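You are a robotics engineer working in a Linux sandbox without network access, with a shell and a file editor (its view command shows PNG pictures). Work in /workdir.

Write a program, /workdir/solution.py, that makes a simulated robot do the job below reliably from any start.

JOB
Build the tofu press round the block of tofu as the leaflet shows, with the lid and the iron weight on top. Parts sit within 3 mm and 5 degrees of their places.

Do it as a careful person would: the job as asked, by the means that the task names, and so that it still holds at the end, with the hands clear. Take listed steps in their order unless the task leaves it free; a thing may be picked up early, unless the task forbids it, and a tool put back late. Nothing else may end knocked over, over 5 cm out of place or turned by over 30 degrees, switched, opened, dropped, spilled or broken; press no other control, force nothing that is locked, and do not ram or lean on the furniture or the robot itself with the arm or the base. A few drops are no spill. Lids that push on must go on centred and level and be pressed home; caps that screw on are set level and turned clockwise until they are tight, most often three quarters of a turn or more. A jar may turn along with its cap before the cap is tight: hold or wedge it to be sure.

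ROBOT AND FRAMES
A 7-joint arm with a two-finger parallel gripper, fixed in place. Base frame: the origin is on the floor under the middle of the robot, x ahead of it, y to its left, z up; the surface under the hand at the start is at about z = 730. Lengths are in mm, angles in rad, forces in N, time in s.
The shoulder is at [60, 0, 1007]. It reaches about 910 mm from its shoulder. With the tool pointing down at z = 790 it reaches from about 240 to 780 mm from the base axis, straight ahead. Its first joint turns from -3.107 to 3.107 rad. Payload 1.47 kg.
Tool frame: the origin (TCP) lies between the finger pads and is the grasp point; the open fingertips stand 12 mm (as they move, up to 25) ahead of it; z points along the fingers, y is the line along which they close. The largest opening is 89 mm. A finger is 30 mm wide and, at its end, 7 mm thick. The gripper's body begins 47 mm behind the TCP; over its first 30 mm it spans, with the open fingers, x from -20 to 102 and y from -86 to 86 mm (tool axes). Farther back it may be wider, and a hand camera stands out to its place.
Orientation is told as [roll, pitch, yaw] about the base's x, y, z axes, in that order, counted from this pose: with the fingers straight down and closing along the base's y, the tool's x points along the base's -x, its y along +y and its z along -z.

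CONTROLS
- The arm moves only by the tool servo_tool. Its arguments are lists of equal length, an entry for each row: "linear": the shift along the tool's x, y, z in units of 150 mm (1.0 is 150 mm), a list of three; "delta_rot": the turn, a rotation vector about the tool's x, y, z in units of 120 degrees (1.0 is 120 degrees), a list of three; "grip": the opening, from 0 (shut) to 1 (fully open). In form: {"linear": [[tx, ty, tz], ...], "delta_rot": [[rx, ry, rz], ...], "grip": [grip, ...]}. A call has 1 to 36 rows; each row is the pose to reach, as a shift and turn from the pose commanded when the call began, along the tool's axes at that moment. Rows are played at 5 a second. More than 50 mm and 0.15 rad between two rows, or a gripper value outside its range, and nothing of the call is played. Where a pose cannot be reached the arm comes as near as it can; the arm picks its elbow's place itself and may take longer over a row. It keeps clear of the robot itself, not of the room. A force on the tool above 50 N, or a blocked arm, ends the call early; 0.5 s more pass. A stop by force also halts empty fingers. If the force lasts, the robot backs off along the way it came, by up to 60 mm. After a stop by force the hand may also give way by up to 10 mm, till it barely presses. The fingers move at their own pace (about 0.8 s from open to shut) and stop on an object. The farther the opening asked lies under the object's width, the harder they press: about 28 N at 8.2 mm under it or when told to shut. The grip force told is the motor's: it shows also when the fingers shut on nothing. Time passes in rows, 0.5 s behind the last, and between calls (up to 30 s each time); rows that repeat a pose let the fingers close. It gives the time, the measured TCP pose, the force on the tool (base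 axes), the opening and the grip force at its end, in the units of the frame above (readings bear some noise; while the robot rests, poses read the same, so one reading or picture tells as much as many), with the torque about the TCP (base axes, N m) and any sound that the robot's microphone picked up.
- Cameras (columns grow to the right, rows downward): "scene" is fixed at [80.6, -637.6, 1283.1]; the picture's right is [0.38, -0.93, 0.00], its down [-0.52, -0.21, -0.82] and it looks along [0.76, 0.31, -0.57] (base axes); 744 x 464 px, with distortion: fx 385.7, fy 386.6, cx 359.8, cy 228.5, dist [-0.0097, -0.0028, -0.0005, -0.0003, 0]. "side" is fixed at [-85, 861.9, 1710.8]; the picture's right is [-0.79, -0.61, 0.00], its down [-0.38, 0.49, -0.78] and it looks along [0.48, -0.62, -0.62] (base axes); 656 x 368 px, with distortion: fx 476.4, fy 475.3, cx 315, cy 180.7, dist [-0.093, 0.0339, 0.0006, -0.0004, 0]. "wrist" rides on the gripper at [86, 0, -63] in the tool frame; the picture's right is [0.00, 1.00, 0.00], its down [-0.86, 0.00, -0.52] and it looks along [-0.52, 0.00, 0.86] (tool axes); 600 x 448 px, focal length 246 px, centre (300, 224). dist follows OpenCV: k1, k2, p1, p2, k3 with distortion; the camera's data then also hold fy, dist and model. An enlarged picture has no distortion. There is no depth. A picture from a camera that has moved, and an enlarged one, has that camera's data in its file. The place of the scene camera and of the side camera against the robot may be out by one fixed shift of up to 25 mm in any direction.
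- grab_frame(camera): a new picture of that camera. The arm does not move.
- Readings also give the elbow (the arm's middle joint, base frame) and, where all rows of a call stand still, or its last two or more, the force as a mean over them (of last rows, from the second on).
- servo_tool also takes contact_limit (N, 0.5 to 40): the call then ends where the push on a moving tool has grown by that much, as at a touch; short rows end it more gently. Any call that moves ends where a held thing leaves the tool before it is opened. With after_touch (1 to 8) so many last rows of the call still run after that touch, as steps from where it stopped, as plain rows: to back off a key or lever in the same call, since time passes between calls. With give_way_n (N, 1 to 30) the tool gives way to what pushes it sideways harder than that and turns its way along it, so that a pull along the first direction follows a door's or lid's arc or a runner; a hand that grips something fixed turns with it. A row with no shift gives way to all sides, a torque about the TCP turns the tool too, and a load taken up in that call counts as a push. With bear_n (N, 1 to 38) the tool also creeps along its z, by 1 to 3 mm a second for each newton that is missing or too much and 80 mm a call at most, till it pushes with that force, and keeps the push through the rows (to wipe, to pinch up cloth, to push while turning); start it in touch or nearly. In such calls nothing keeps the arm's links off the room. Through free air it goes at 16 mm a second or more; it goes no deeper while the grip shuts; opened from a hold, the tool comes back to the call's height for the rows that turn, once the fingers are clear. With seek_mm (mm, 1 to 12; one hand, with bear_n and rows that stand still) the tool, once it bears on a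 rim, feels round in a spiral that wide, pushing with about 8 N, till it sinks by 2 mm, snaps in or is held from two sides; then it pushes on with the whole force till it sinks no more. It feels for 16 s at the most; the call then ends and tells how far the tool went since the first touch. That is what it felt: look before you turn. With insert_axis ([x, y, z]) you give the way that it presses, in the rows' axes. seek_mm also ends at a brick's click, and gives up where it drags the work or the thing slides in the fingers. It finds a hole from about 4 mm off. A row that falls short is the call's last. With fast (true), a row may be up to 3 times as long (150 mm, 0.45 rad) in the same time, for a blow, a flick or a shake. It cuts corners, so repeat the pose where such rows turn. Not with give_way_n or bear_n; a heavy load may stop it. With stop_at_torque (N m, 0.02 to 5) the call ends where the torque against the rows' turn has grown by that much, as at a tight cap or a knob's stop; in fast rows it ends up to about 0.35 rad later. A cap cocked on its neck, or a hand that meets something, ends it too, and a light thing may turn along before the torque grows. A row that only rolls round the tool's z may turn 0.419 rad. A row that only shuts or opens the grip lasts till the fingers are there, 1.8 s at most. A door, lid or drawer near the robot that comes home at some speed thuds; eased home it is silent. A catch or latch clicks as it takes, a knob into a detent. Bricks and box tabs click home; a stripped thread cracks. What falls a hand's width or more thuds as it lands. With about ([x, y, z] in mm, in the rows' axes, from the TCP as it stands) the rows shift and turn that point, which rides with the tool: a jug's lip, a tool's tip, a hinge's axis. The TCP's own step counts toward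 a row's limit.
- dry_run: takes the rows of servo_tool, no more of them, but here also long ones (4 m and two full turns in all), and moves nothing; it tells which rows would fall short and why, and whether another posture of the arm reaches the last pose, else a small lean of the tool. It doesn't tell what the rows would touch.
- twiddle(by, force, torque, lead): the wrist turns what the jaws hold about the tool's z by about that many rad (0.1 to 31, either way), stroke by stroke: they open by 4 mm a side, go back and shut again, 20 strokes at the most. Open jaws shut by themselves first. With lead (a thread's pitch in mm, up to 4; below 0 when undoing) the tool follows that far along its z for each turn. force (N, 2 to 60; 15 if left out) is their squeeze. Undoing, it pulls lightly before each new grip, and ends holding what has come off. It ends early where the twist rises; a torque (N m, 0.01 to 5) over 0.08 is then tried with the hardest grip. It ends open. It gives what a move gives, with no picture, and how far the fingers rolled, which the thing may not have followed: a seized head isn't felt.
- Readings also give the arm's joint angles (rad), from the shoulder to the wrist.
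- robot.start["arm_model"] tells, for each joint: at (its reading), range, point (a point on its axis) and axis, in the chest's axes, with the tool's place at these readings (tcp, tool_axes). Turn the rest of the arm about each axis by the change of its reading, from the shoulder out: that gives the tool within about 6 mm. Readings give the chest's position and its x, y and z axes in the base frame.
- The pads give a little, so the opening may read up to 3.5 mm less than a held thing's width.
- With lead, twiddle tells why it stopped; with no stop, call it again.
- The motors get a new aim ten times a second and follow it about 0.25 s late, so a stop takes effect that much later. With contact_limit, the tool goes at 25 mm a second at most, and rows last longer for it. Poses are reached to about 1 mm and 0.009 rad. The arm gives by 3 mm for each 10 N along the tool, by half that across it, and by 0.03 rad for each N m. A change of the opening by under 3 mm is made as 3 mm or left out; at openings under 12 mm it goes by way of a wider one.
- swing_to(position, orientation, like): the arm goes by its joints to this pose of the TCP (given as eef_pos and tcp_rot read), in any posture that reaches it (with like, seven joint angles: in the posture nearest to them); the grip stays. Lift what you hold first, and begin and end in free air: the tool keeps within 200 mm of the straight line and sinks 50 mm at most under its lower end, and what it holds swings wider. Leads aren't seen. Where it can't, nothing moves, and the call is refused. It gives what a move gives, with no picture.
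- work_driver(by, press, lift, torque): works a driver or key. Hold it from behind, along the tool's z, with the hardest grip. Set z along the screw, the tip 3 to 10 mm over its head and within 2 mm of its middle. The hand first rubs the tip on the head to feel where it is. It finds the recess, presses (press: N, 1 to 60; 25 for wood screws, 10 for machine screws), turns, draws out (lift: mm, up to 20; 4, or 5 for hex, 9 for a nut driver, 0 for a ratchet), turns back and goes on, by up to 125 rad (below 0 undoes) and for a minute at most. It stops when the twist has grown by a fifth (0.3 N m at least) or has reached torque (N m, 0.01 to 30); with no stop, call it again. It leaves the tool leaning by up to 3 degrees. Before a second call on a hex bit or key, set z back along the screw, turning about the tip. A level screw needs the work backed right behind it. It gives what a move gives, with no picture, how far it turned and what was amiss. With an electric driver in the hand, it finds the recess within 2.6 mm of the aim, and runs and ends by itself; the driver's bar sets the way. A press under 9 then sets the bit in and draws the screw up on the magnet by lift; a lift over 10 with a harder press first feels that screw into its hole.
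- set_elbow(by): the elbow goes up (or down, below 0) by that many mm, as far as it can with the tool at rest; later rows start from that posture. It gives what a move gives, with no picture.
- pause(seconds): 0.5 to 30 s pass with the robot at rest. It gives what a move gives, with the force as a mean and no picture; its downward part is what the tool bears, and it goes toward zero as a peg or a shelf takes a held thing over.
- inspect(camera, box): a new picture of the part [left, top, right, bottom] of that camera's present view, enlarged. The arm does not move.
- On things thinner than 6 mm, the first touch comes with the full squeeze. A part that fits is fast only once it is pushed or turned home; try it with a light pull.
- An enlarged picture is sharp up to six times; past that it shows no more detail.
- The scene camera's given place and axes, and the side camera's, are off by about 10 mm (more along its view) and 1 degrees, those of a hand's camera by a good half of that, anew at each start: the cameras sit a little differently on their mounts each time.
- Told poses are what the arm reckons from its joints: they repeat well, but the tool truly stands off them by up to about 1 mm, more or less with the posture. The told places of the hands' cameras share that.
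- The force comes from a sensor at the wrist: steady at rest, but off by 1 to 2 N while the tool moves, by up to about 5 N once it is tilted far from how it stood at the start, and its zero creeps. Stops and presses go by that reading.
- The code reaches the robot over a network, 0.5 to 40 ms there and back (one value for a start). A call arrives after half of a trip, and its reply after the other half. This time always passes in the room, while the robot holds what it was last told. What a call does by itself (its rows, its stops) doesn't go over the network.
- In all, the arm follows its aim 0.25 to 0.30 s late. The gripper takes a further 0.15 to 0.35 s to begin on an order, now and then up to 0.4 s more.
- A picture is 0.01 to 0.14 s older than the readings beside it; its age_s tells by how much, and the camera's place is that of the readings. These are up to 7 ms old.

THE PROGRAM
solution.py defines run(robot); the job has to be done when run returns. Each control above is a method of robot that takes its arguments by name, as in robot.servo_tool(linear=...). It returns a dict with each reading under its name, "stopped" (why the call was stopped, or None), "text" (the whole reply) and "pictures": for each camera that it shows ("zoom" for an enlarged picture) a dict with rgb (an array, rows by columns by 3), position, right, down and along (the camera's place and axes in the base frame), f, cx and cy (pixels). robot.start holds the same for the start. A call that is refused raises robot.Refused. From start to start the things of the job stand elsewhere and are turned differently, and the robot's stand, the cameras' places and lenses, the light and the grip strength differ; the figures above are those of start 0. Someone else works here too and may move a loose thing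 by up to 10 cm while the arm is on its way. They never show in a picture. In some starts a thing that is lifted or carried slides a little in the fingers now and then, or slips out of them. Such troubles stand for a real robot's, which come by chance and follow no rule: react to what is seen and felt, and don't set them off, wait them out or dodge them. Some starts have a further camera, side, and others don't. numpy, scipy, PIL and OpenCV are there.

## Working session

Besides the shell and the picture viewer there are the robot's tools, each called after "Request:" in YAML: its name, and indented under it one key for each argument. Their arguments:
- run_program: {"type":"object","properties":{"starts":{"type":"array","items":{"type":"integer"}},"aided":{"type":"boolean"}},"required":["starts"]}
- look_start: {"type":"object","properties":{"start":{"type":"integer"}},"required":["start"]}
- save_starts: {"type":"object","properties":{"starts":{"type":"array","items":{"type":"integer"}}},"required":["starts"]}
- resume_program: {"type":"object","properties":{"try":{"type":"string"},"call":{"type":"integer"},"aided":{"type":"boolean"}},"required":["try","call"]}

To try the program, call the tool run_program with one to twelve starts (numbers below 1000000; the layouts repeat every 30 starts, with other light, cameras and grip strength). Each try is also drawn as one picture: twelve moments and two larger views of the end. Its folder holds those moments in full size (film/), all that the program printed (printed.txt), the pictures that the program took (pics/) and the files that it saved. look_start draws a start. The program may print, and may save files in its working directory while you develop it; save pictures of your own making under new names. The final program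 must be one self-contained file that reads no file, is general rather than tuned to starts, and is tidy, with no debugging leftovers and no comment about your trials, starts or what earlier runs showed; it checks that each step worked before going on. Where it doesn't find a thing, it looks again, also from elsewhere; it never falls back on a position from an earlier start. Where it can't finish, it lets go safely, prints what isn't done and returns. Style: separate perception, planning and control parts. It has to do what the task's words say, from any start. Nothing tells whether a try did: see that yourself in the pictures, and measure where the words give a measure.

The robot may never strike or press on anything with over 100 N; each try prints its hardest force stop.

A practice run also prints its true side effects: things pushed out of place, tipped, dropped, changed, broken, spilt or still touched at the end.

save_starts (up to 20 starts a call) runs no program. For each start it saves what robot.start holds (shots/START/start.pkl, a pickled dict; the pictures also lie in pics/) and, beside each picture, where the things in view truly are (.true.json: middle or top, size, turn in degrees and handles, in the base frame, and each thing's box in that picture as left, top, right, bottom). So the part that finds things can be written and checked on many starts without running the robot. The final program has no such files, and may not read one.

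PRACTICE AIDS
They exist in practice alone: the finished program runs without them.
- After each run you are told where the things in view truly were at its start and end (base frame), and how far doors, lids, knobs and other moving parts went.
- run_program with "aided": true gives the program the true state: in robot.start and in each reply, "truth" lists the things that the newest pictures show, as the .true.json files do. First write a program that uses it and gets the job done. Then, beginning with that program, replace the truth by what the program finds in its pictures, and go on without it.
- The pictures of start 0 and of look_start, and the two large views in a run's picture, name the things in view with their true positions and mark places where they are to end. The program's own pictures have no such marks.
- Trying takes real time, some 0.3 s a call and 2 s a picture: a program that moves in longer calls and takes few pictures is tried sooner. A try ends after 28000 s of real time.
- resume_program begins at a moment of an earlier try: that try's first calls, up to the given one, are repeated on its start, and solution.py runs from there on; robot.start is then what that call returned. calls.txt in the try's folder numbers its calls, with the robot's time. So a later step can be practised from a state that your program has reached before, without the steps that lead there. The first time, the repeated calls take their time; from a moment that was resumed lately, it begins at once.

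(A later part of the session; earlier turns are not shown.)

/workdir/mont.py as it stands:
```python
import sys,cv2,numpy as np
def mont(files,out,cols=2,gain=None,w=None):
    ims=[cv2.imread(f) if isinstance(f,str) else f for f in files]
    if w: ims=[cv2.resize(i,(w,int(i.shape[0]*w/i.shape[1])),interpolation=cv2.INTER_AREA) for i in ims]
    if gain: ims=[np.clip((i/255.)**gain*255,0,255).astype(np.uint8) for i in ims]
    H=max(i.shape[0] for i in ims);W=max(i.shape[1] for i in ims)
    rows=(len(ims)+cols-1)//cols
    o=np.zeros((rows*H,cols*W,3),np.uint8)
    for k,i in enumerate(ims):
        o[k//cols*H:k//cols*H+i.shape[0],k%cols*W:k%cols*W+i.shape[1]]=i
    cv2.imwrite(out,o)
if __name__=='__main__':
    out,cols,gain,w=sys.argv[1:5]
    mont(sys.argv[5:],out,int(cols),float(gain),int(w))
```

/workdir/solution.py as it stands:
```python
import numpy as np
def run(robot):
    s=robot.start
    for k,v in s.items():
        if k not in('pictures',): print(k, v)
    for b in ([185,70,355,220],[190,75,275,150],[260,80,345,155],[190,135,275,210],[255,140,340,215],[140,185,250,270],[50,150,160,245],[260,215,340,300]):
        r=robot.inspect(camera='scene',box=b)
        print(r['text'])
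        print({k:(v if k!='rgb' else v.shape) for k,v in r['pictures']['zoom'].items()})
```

View /workdir/pics/a.png

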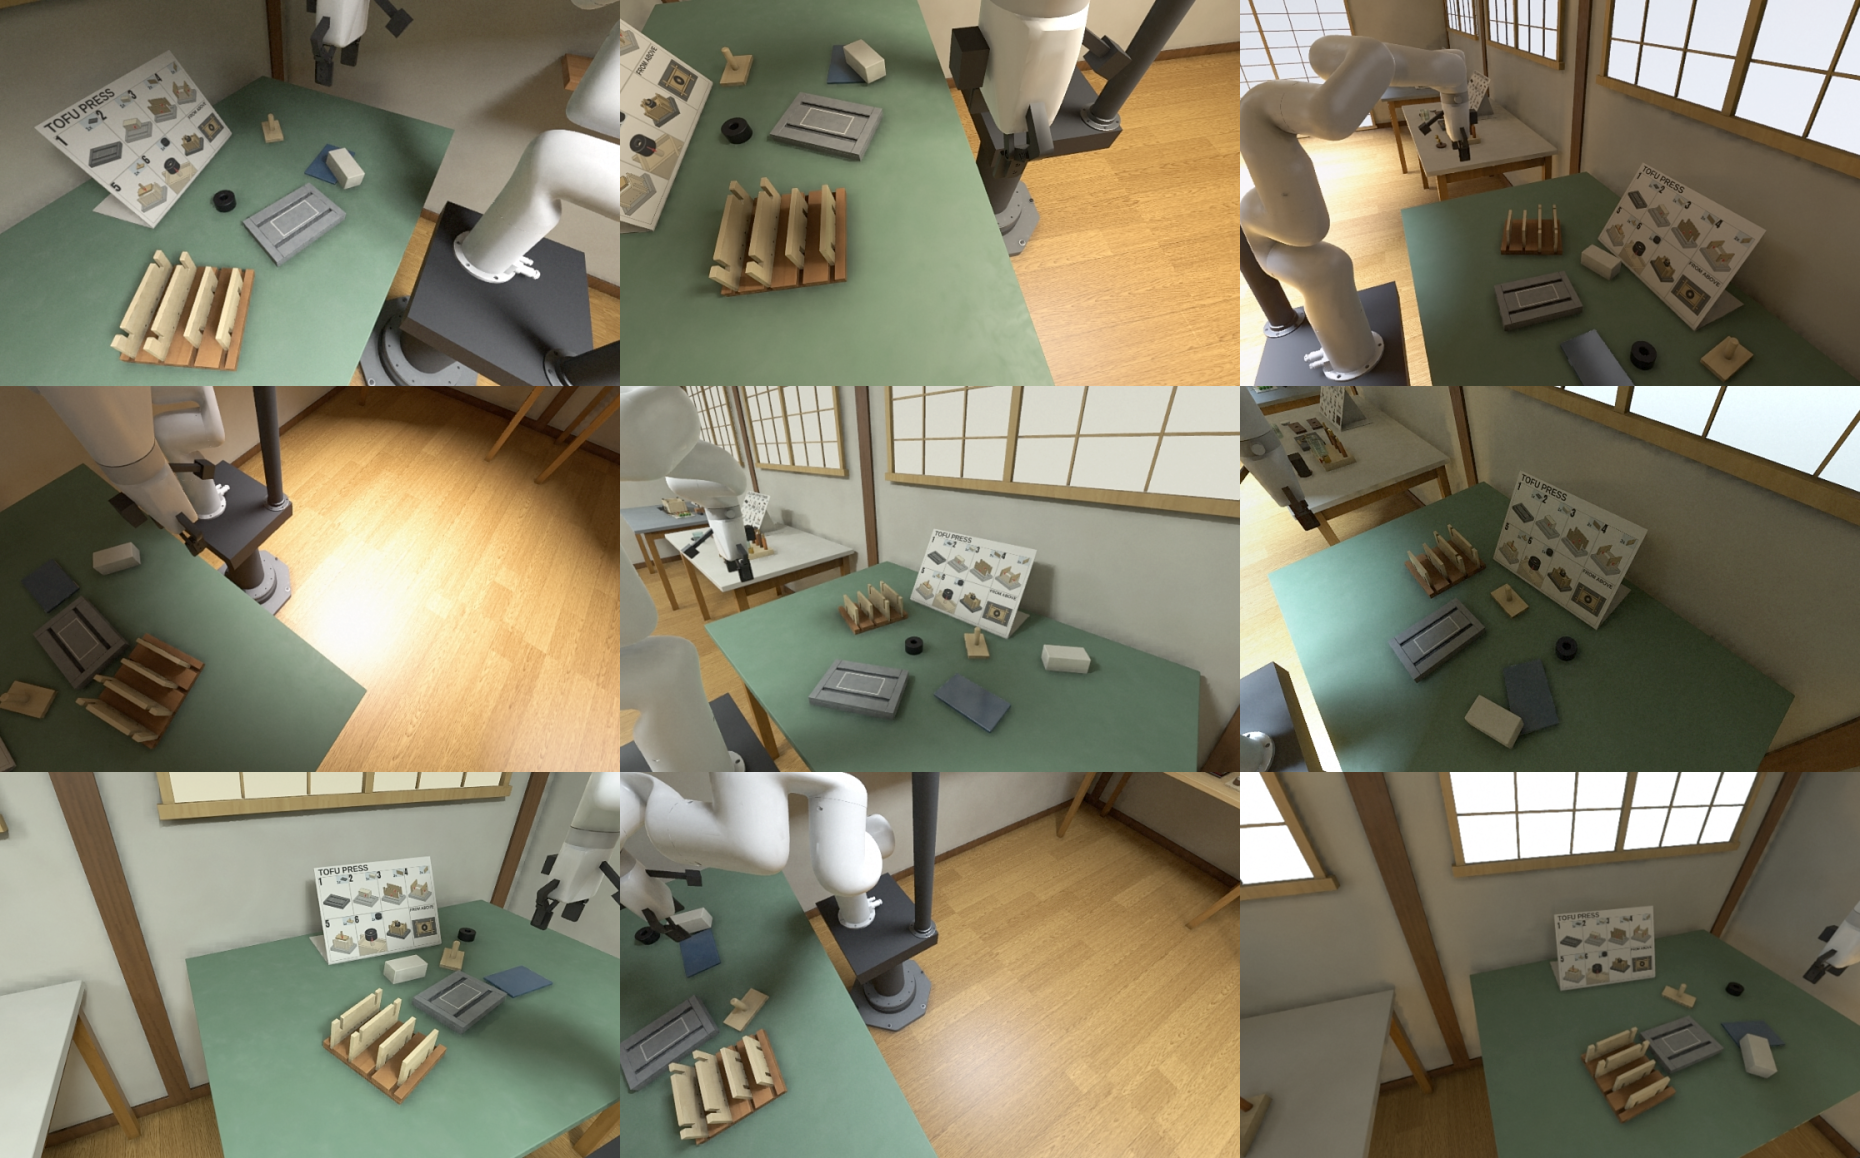

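View /workdir/pics/b.png

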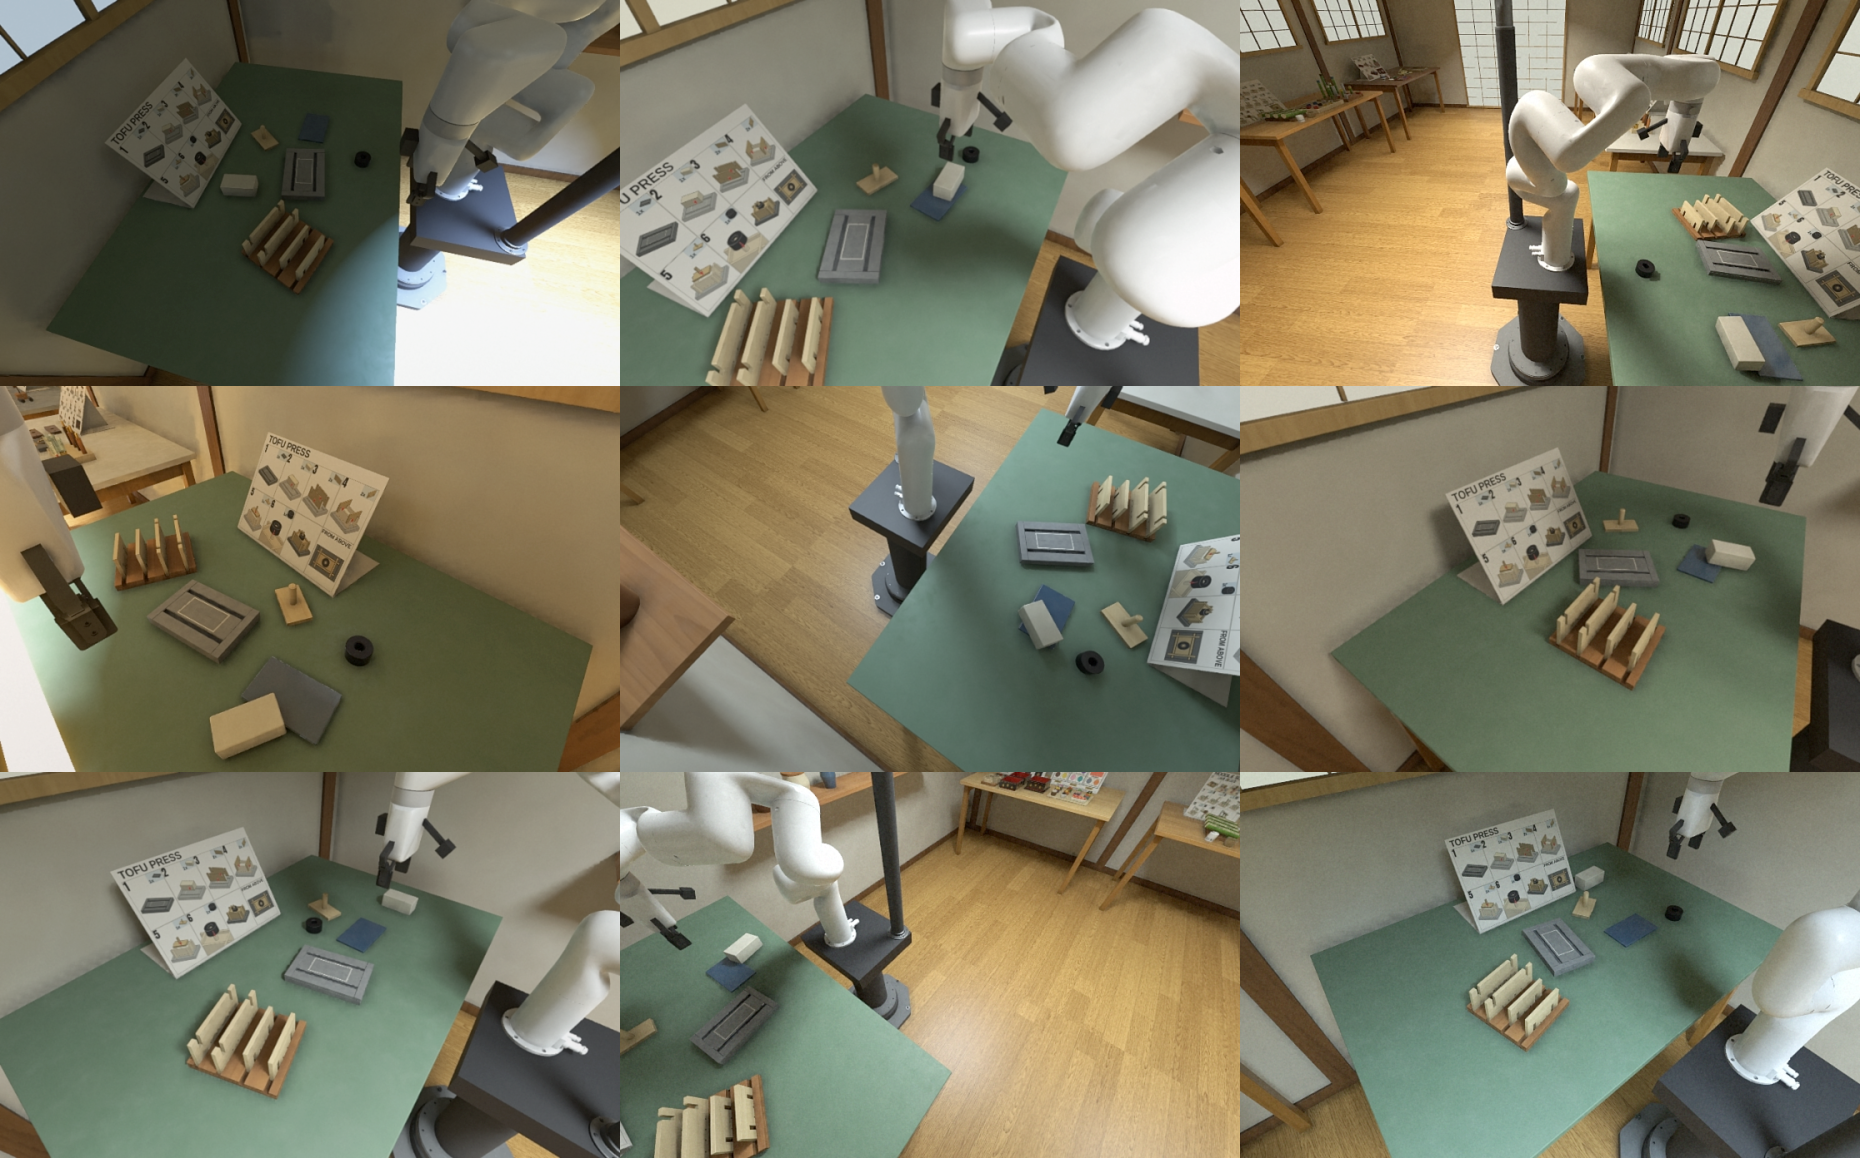

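```bash
cd /workdir; python3 mont.py pics/a.png 4 0.8 460 $(for i in 1 2 3 4 5 7 8 10 12 13 17 18; do echo shots/$i/pics/000_wrist.png; done)
cat > st2.py <<'E'
import pickle,json,glob,numpy as np
np.set_printoptions(precision=4,suppress=True,linewidth=200)
for i in range(20):
    s=pickle.load(open(f'shots/{i}/start.pkl','rb'))
    w=s['pictures']['wrist']; m=s['arm_model']
    R=np.array(m['tool_axes']).T
    tl=[(t['tilt'],t['foot_top_z']) for f in glob.glob(f'shots/{i}/pics/*.true.json') for t in json.load(open(f))['things'] if 'firm' in t['name']]
    print(i,s['joint angles'],(R.T@(w['position']-np.array(s['eef_pos']))).round(1),R.T@w['along'],w['f'],w['cx'],w['cy'],tl[:1])
print(s.keys(), w.keys())
E
python3 st2.py
```

```text
0 [-0.665, -0.314, 0.091, 2.04, 0.028, 1.414, 2.557] [ 85.9   0.3 -62.4] [-0.5167  0.0001  0.8562] 245.9 300.0 224.0 [(0, [730.0, 778.0])]
1 [1.426, -0.726, -0.935, 2.004, -0.564, 1.614, -2.538] [ 86.2   0.4 -62.3] [-0.5163  0.0007  0.8565] 245.9 300.0 224.0 [(8, [730.0, 795.0])]
2 [1.063, -0.105, 0.003, 2.056, 0.0, 1.189, -2.075] [ 85.9  -0.1 -62.5] [-0.5161 -0.0007  0.8566] 245.9 300.0 224.0 [(0, [739.0, 787.0])]
3 [0.724, 0.031, 0.031, 1.738, -0.002, 1.372, -2.386] [ 86.7   0.4 -62.5] [-0.5167  0.0001  0.8561] 245.9 300.0 224.0 [(0, [730.0, 778.0])]
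4 [0.949, -0.431, 0.003, 2.255, 0.002, 1.319, -2.19] [ 86.2  -0.4 -62.5] [-0.5179 -0.0006  0.8554] 245.9 300.0 224.0 [(0, [730.0, 778.0])]
5 [0.979, -0.169, 0.01, 2.166, 0.002, 1.145, -2.154] [ 85.8  -0.1 -62.4] [-0.5178 -0.0003  0.8555] 245.9 300.0 224.0 [(0, [730.0, 778.0])]
6 [0.663, -0.113, -0.007, 1.948, 0.0, 1.307, -2.484] [ 85.6   0.3 -62.4] [-0.5159  0.0002  0.8566] 245.9 300.0 224.0 [(5, [730.0, 789.0])]
7 [-1.662, -0.897, 1.126, 2.14, 0.785, 1.518, 2.344] [ 86.7   0.2 -62.2] [-0.5174  0.0006  0.8558] 245.9 300.0 224.0 [(0, [730.0, 778.0])]
8 [1.543, 1.056, -1.998, 2.168, 0.916, 1.592, 2.395] [ 85.9  -0.1 -62.5] [-0.5153 -0.0006  0.857 ] 245.9 300.0 224.0 [(10, [730.0, 787.0])]
9 [-0.48, 0.012, -0.023, 1.899, 0.0, 1.23, 2.639] [ 86.5  -0.5 -62. ] [-0.5169 -0.0008  0.8561] 245.9 300.0 224.0 [(5, [730.0, 789.0])]
10 [0.89, -0.543, 0.005, 2.37, 0.003, 1.314, -2.248] [ 85.7   0.1 -62.4] [-0.516   0.      0.8567] 245.9 300.0 224.0 [(0, [730.0, 778.0])]
11 [-1.733, -0.829, 1.117, 2.131, 0.728, 1.485, 2.278] [ 85.7  -0.3 -61.9] [-0.5183  0.0008  0.8552] 245.9 300.0 224.0 [(0, [739.0, 787.0])]
12 [1.178, -0.642, -0.614, 2.175, -0.353, 1.52, -2.459] [ 86.1   0.7 -62.4] [-0.5173  0.0011  0.8559] 245.9 300.0 224.0 [(10, [730.0, 787.0])]
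13 [-0.588, -0.326, 0.093, 2.084, 0.03, 1.382, 2.635] [ 86.4  -0.  -62.4] [-0.5163 -0.0009  0.8564] 245.9 300.0 224.0 [(5, [730.0, 789.0])]
14 [0.696, -0.199, -0.007, 2.218, 0.0, 1.122, -2.45] [ 86.    0.5 -62.5] [-0.5171 -0.0004  0.8559] 245.9 300.0 224.0 [(0, [739.0, 787.0])]
15 [1.288, -0.853, -0.78, 2.169, -0.562, 1.642, -2.475] [ 86.8   0.4 -62.2] [-0.5173  0.0007  0.8558] 245.9 300.0 224.0 [(8, [730.0, 795.0])]
16 [1.454, -0.731, -1.112, 2.126, -0.649, 1.428, -2.564] [ 86.4   0.4 -62.6] [-0.5175 -0.0003  0.8558] 245.9 300.0 224.0 [(0, [730.0, 778.0])]
17 [-1.866, -0.883, 1.161, 2.166, 0.792, 1.47, 2.143] [ 86.7   0.2 -62.5] [-0.5179  0.0013  0.8554] 245.9 300.0 224.0 [(5, [730.0, 788.0])]
18 [-0.431, 0.0, 0.003, 1.869, 0.0, 1.271, 2.712] [ 86.4  -0.3 -62.7] [-0.5158  0.0004  0.8567] 245.9 300.0 224.0 [(0, [730.0, 778.0])]
19 [1.07, -0.33, -0.005, 2.119, -0.003, 1.353, -2.075] [ 86.5  -0.5 -62.3] [-0.516   0.0004  0.8566] 245.9 300.0 224.0 [(6, [730.0, 790.0])]
dict_keys(['stopped', 'text', 'time_s', 'eef_pos', 'tcp_rot', 'ft_force', 'wrist_torque', 'width', 'grasp_force', 'joint angles', 'elbow', 'chest position', 'chest axes', 'pictures', 'arm_model']) dict_keys(['position', 'right', 'down', 'along', 'f', 'cx', 'cy', 'age_s', 'rgb'])
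```

View /workdir/pics/a.png

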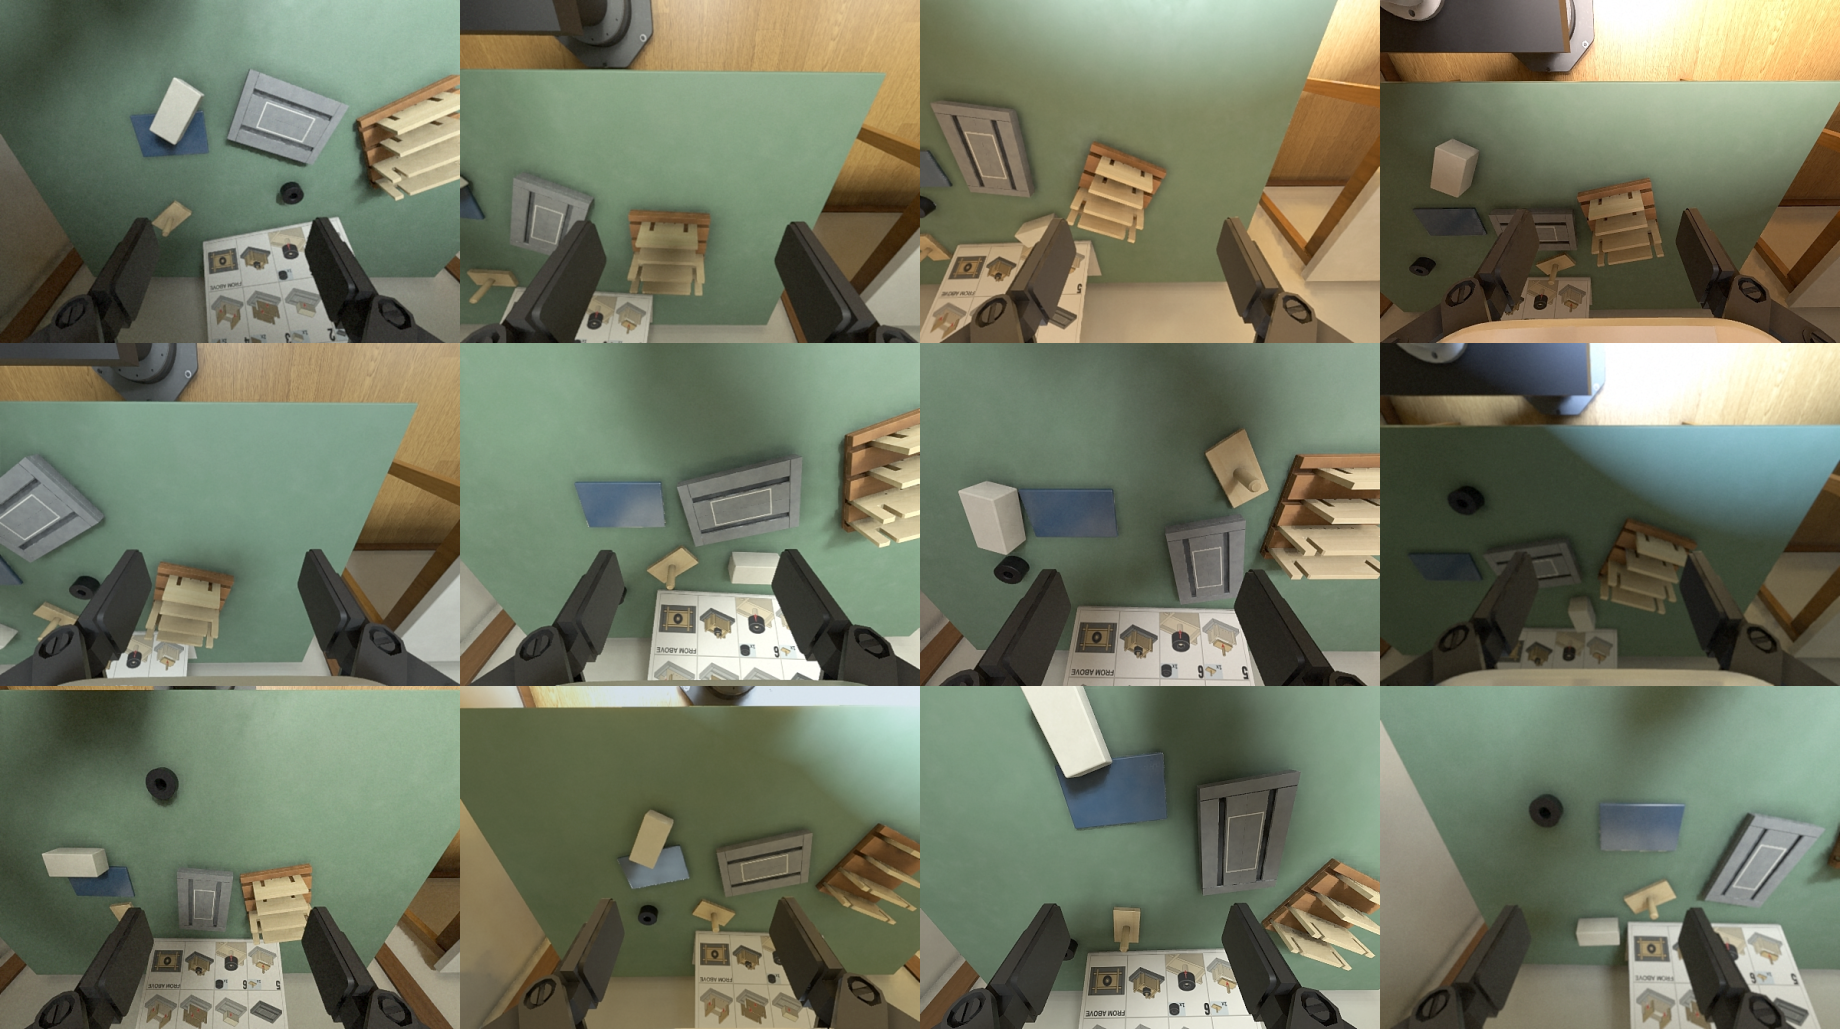

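```bash
mkdir -p /workdir/dev; cd /workdir; cat > dev/base0.py <<'E'
import numpy as np, pickle, cv2
from scipy.spatial.transform import Rotation as Rot
np.set_printoptions(precision=3,suppress=True,linewidth=200)
DOWN=np.diag([-1.,1.,-1.])
def rv(v): return Rot.from_rotvec(v).as_matrix()
def rz(a): return rv([0,0,a])
def P(R,p):
    T=np.eye(4);T[:3,:3]=R;T[:3,3]=p;return T
def pose_of(r): return P(Rot.from_euler('xyz',r['tcp_rot']).as_matrix()@DOWN,r['eef_pos'])
def tool(p,yaw,pitch=0,roll=0): return P(rz(yaw)@DOWN@rv([0,pitch,0])@rv([roll,0,0]),p)
class Arm:
    def __init__(s,robot):
        s.r=robot;s.last=robot.start;s.g=1.0;s.log=[]
    @property
    def T(s): return pose_of(s.last)
    def rows(s,Ts,gs=None,**kw):
        T0=s.T;Ti=np.linalg.inv(T0)
        D=[Ti@T for T in Ts]
        gs=gs or [s.g]*len(Ts)
        s.last=s.r.servo_tool(linear=[(d[:3,3]/150).tolist() for d in D],delta_rot=[(Rot.from_matrix(d[:3,:3]).as_rotvec()/np.radians(120)).tolist() for d in D],grip=gs,**kw)
        s.g=gs[-1]
        return s.last
    def move(s,T,step=35,**kw):
        T0=s.T;w=Rot.from_matrix(T0[:3,:3].T@T[:3,:3]).as_rotvec();d=T[:3,3]-T0[:3,3]
        n=int(max(1,np.ceil(np.linalg.norm(d)/step),np.ceil(np.linalg.norm(w)/0.12)))
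        Ts=[P(T0[:3,:3]@rv(w*k/n),T0[:3,3]+d*k/n) for k in range(1,n+1)]
        for i in range(0,n,36):
            r=s.rows(Ts[i:i+36],**kw)
            if r['stopped']: break
        return r
    def grip(s,w,n=1):
        return s.rows([s.T]*n,[w/89.]*n)
    def swing(s,T,like=None):
        kw={} if like is None else {'like':list(map(float,like))}
        s.last=s.r.swing_to(position=T[:3,3].tolist(),orientation=Rot.from_matrix(T[:3,:3]@DOWN).as_euler('xyz').tolist(),**kw)
        return s.last
    def pic(s,tag,box=None):
        r=s.r.grab_frame(camera='wrist') if box is None else s.r.inspect(camera='wrist',box=[int(b) for b in box])
        p=r['pictures']['wrist' if box is None else 'zoom']
        s.log.append(dict(tag=tag,pic=p,read={k:v for k,v in s.last.items() if k!='pictures'},rep={k:v for k,v in r.items() if k!='pictures'}))
        return p
    def zoom(s,tag,c,rad):
        T=s.T;Rc=np.array([[0,1,0],[-.856,0,-.517],[-.517,0,.856]])
        x=Rc@(T[:3,:3].T@(np.array(c)-T[:3,3])-[86,0,-62.5]);u=300+246*x[0]/x[2];v=224+246*x[1]/x[2];h=246*rad/x[2]*1.1
        return s.pic(tag,[max(0,u-h),max(0,v-h*.9),min(600,u+h),min(448,v+h*.9)])
    def save(s): pickle.dump(s.log,open('log.pkl','wb'))
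def view(c,yaw,pitch,dist,off=0.25):
    R=tool([0,0,0],yaw,pitch)[:3,:3]
    a=-np.arctan2(.517,.856)+off
    d=np.array([np.sin(a),0,np.cos(a)])
    return P(R,np.array(c)-R@(np.array([86,0,-62.5])+dist*d))
E
cat dev/base0.py - > solution.py <<'E'
def run(robot):
    a=Arm(robot)
    tr={}
    for t in robot.start['truth']: tr.setdefault(t['name'].split()[0],[]).append(t)
    print({k:[(t['centre'],t['yaw']) for t in v] for k,v in tr.items()})
    r=a.swing(tool([400,0,1080],np.pi/2),like=[0,-.3,0,2,0,1.4,1.57]);print(r['text'],r.keys())
    try:
        sl=np.array(tr['grooved'][0]['centre'])+[0,0,13]
        for yaw,pitch,dist in [(90,0,330),(45,0.2,300),(135,-.2,300),(180,0,280),(225,0.2,330),(270,0,280),(300,-0.2,330),(180,0.3,400)]:
            T=view(sl,np.radians(yaw),pitch,dist)
            r=a.move(T);print(yaw,T[:3,3],r['text'],list(r.get('pictures',{})))
            a.pic('full');p=a.zoom('slab',sl,130);print(a.log[-1]['rep'])
        r=a.move(tool([450,200,1050],np.radians(200)))
        c=np.mean([t['centre'] for t in tr['long']+tr['short']],0)
        for yaw,pitch,dist in [(200,0,330),(270,0,330),(150,0,300),(90,0,330),(30,-0.3,330)]:
            T=view(c,np.radians(yaw),pitch,dist)
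            r=a.move(T);print(yaw,T[:3,3],r['eef_pos'],r['joint angles'])
            a.pic('full');p=a.zoom('rack',c,140)
        a.move(tool([450,0,1050],np.radians(90)))
        for n,rad in (('firm',75),('pressing',75),('iron',45)):
            c=np.array(tr[n][0]['centre'])
            for yaw,pitch,dist in [(60,0,250),(150,0,250),(240,0,250)][::1 if n!='pressing' else -1]:
                T=view(c,np.radians(yaw),pitch,dist)
                r=a.move(T);print(yaw,T[:3,3],r['eef_pos'],r['joint angles'])
                a.zoom(n,c,rad)
    finally: a.save()
E
```

```text
(no output)
```

Request:
run_program:
  starts: [9]
  aided: true

```text
start 9: the program ran to its end; ended at 65 s after 60 calls; force stops 0; side effects: none; picture: runs/003_start9/film.png
truly, at the start (base frame, mm): grooved stone slab middle [551.0, 76.0, 743.0], turned -88.0 degrees; firm tofu block middle [434.0, -103.0, 759.0], turned -39.0 degrees; long mould board middle [542.0, 305.0, 777.0], turned -84.0 degrees; short mould board middle [439.0, 294.0, 773.0], turned -84.0 degrees; long mould board middle [594.0, 310.0, 777.0], turned -84.0 degrees; short mould board middle [491.0, 300.0, 773.0], turned -84.0 degrees; pressing lid middle [725.0, -76.0, 765.0], turned -146.0 degrees; iron ring weight middle [684.0, -316.0, 745.0], turned 134.0 degrees; blue tofu plate middle [506.0, -192.0, 734.0], turned -105.0 degrees
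truly, at the end (base frame, mm): grooved stone slab middle [551.0, 76.0, 743.0], turned -88.0 degrees; firm tofu block middle [434.0, -103.0, 759.0], turned -39.0 degrees; long mould board middle [542.0, 305.0, 777.0], turned -84.0 degrees; short mould board middle [439.0, 294.0, 773.0], turned -84.0 degrees; long mould board middle [594.0, 310.0, 777.0], turned -84.0 degrees; short mould board middle [491.0, 300.0, 773.0], turned -84.0 degrees; pressing lid middle [725.0, -76.0, 765.0], turned -146.0 degrees; iron ring weight middle [684.0, -316.0, 745.0], turned 134.0 degrees; blue tofu plate middle [506.0, -192.0, 734.0], turned -105.0 degrees
': 'short mould board', 'centre': [439.0, 294.0, 773.0], 'size': [122.0, 9.0, 70.0], 'yaw': -84.0, 'tilt': 0, 'foot_top_z': [738.0, 808.0]}, {'name': 'long mould board', 'centre': [594.0, 310.0, 777.0], 'size': [170.0, 9.0, 78.0], 'yaw': -84.0, 'tilt': 0, 'foot_top_z': [738.0, 816.0]}, {'name': 'short mould board', 'centre': [491.0, 300.0, 773.0], 'size': [122.0, 9.0, 70.0], 'yaw': -84.0, 'tilt': 0, 'foot_top_z': [738.0, 808.0]}, {'name': 'pressing lid', 'centre': [725.0, -76.0, 765.0], 'size': [113.0, 61.0, 70.0], 'yaw': -146.0, 'tilt': 0, 'foot_top_z': [730.0, 800.0]}, {'name': 'iron ring weight', 'centre': [684.0, -316.0, 745.0], 'size': [56.0, 56.0, 30.0], 'yaw': 134.0, 'tilt': 0, 'foot_top_z': [730.0, 760.0]}, {'name': 'board holder', 'centre': [517.0, 302.0, 740.0], 'size': [180.0, 200.0, 20.0], 'yaw': -84.0, 'tilt': 0, 'foot_top_z': [730.0, 750.0]}, {'name': 'blue tofu plate', 'centre': [506.0, -192.0, 734.0], 'size': [160.0, 100.0, 9.0], 'yaw': -105.0, 'tilt': 0, 'foot_top_z': [730.0, 739.0]}]}
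200 [ 525.35   305.471 1028.404] [524.8, 305.8, 1027.4] [0.061, 0.326, 0.634, 1.517, -0.194, 1.365, 0.361]
270 [ 516.5    311.668 1028.404] [517.4, 311.4, 1029.3] [-0.079, 0.354, 0.831, 1.531, -0.265, 1.372, -0.799]
150 [517.144 301.878 999.685] [516.9, 301.9, 1000.0] [0.141, 0.278, 0.51, 1.634, -0.136, 1.269, 1.203]
90 [ 516.5    292.832 1028.404] [516.2, 293.1, 1027.9] [0.237, 0.234, 0.384, 1.593, -0.093, 1.33, 2.206]
30 [ 443.855  260.308 1014.303] [444.3, 259.7, 1014.2] [-0.012, -0.311, 0.565, 2.267, 0.208, 0.845, 3.058]
60 [440.857 -91.124 935.821] [441.0, -92.0, 935.9] [-0.204, -0.227, -0.031, 2.374, -0.009, 0.99, 1.866]
150 [422.124 -96.143 935.821] [422.1, -95.7, 936.6] [-0.042, -0.29, -0.206, 2.424, -0.068, 1.002, 0.321]
240 [ 427.143 -114.876  935.821] [427.1, -114.4, 935.2] [0.138, -0.271, -0.417, 2.393, -0.131, 1.002, -1.244]
240 [718.143 -87.876 941.821] [718.4, -90.1, 941.0] [0.059, 0.777, -0.353, 1.028, 0.246, 1.377, -1.292]
150 [713.124 -69.143 941.821] [713.5, -68.3, 942.3] [0.246, 0.782, -0.614, 1.098, 0.431, 1.377, 0.225]
60 [731.857 -64.124 941.821] [731.8, -64.3, 942.7] [0.265, 0.927, -0.782, 0.913, 0.6, 1.487, 1.765]
60 [ 690.857 -304.124  921.821] [691.4, -304.7, 920.7] [-0.237, 1.108, -0.742, 0.583, 0.649, 1.578, 1.473]
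150 [ 672.124 -309.143  921.821] [672.3, -309.3, 922.0] [-0.202, 0.956, -0.613, 0.841, 0.494, 1.457, -0.129]
240 [ 677.143 -327.876  921.821] [677.4, -326.9, 922.4] [-0.365, 1.011, -0.342, 0.665, 0.286, 1.492, -1.621]
```

```bash
cd /workdir; cut -c1-250 runs/003_start9/printed.txt | head -50; ls runs/003_start9 runs/003_start9/pics | head -40; head -12 runs/003_start9/calls.txt | cut -c1-200
python3 - <<'E'
import pickle,cv2
from mont import mont
L=pickle.load(open('runs/003_start9/log.pkl','rb'))
print([(l['tag'],l['pic']['rgb'].shape,l['pic']['f']) for l in L])
g=lambda t:[l['pic']['rgb'][...,::-1].copy() for l in L if l['tag']==t]
mont(g('slab')[:4]+g('rack')[:5],'pics/a.png',3)
mont(g('firm')+g('pressing')+g('iron'),'pics/b.png',3)
E
```

```text
{'grooved': [([551.0, 76.0, 743.0], -88.0)], 'firm': [([434.0, -103.0, 759.0], -39.0)], 'long': [([542.0, 305.0, 777.0], -84.0), ([594.0, 310.0, 777.0], -84.0)], 'short': [([439.0, 294.0, 773.0], -84.0), ([491.0, 300.0, 773.0], -84.0)], 'pressing': [
time_s: 1.9
eef_pos: [399.9, -0.4, 1080.4]
tcp_rot: [-0.003, 0.0, 1.573]
ft_force: [-0.1, -0.1, 0.2]
wrist_torque: [0.02, -0.03, 0.01]
width: 88.8
grasp_force: 0.0
joint angles: [-0.04, -0.471, 0.031, 2.164, 0.014, 1.445, 1.553]
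elbow: [-25.9, 5.1, 1292.0]
chest position: [-0.1, -0.1, 1006.9]
chest axes: [[1.0, 0.0, 0.0], [0.0, 1.0, 0.0], [0.0, 0.0, 1.0]] dict_keys(['stopped', 'text', 'time_s', 'eef_pos', 'tcp_rot', 'ft_force', 'wrist_torque', 'width', 'grasp_force', 'joint angles', 'elbow', 'chest position', 'chest axes', 'truth', 'pictu
90 [ 551.      66.582 1009.404] time_s: 3.8
eef_pos: [551.3, 66.7, 1008.0]
tcp_rot: [0.004, 0.0, 1.569]
ft_force: [-0.4, 0.2, -0.3]
wrist_torque: [-0.02, -0.07, 0.01]
width: 88.8
grasp_force: 0.1
joint angles: [0.003, 0.066, 0.134, 1.845, -0.009, 1.234, 1.714]
elbow: [131.1, 7.2, 1295.9]
joints allow a turn about the tool's z of: [1.222, -4.712]
chest position: [0.0, -0.1, 1006.9]
chest axes: [[1.0, 0.0, 0.0], [0.0, 1.0, 0.0], [0.0, 0.0, 1.0]] []
{'stopped': None, 'text': '2.26 times; it has an f, cx and cy of its own', '2.26 times; it has an f, cx and cy of its own': '', 'truth': [{'name': 'grooved stone slab', 'centre': [551.0, 76.0, 743.0], 'size': [210.0, 140.0, 26.0], 'yaw': -88.0, 'tilt
45 [582.048 107.048 976.355] time_s: 5.8
eef_pos: [582.1, 107.3, 976.6]
tcp_rot: [-0.005, 0.202, 0.785]
ft_force: [0.0, -0.3, 0.1]
wrist_torque: [0.04, 0.0, 0.0]
width: 88.8
grasp_force: 0.0
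joint angles: [0.162, 0.353, 0.108, 1.534, -0.143, 1.431, 2.653]
elbow: [207.0, 30.1, 1263.9]
joints allow a turn about the tool's z of: [0.349, -5.934]
chest position: [-0.1, -0.1, 1006.9]
chest axes: [[1.0, 0.0, 0.0001], [0.0, 1.0, 0.0], [-0.0001, 0.0, 1.0]] []
{'stopped': None, 'text': '2.06 times; it has an f, cx and cy of its own', '2.06 times; it has an f, cx and cy of its own': '', 'truth': [{'name': 'grooved stone slab', 'centre': [551.0, 76.0, 743.0], 'size': [210.0, 140.0, 26.0], 'yaw': -88.0, 'tilt
135 [583.079  43.921 976.059] time_s: 9.2
eef_pos: [582.9, 44.2, 975.8]
tcp_rot: [-0.002, -0.206, 2.358]
ft_force: [-0.4, -0.1, -0.3]
wrist_torque: [0.03, -0.04, -0.01]
width: 88.8
grasp_force: 0.0
joint angles: [-0.168, 0.298, 0.218, 1.628, 0.091, 1.361, 0.803]
elbow: [194.9, -11.2, 1272.0]
joints allow a turn about the tool's z of: [2.269, -4.014]
chest position: [0.0, -0.1, 1006.9]
chest axes: [[1.0, 0.0, 0.0], [0.0, 1.0, 0.0], [0.0, 0.0, 1.0]] []
runs/003_start9:
calls.txt
film
film.png
log.pkl
pics
printed.txt
solution.py

runs/003_start9/pics:
000_scene.json
000_scene.png
000_side.json
000_side.png
000_wrist.json
000_wrist.png
003_wrist.json
003_wrist.png
004_zoom.json
004_zoom.png
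007_wrist.json
007_wrist.png
008_zoom.json
008_zoom.png
010_wrist.json
010_wrist.png
011_zoom.json
011_zoom.png
014_wrist.json
014_wrist.png
015_zoom.json
015_zoom.png
017_wrist.json
017_wrist.png
018_zoom.json
018_zoom.png
020_wrist.json
020_wrist.png
021_zoom.json
021_zoom.png
1 1.9 s swing_to
2 3.8 s servo_tool
3 3.8 s grab_frame
4 3.9 s inspect
5 5.8 s servo_tool
6 5.8 s grab_frame
7 5.8 s inspect
8 9.2 s servo_tool
9 9.2 s grab_frame
10 9.2 s inspect
11 11.1 s servo_tool
12 11.1 s grab_frame
[('full', (448, 600, 3), 245.9), ('slab', (448, 600, 3), 556.4), ('full', (448, 600, 3), 245.9), ('slab', (448, 600, 3), 505.4), ('full', (448, 600, 3), 245.9), ('slab', (448, 600, 3), 503.1), ('full', (448, 600, 3), 245.9), ('slab', (448, 600, 3), 472.9), ('full', (448, 600, 3), 245.9), ('slab', (448, 600, 3), 559.3), ('full', (448, 600, 3), 245.9), ('slab', (448, 600, 3), 470.8), ('full', (448, 600, 3), 245.9), ('slab', (448, 600, 3), 553.6), ('full', (448, 600, 3), 245.9), ('slab', (448, 600, 3), 675.9), ('full', (448, 600, 3), 245.9), ('rack', (448, 600, 3), 514.8), ('full', (448, 600, 3), 245.9), ('rack', (448, 600, 3), 517.3), ('full', (448, 600, 3), 245.9), ('rack', (448, 600, 3), 468.8), ('full', (448, 600, 3), 245.9), ('rack', (448, 600, 3), 514.8), ('full', (448, 600, 3), 245.9), ('rack', (448, 600, 3), 517.3), ('firm', (448, 600, 3), 729.6), ('firm', (448, 600, 3), 734.5), ('firm', (448, 600, 3), 729.6), ('pressing', (448, 600, 3), 724.8), ('pressing', (448, 600, 3), 734.5), ('pressing', (448, 600, 3), 734.5), ('iron', (448, 600, 3), 1210.7), ('iron', (448, 600, 3), 1210.7), ('iron', (448, 600, 3), 1224.2)]
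```

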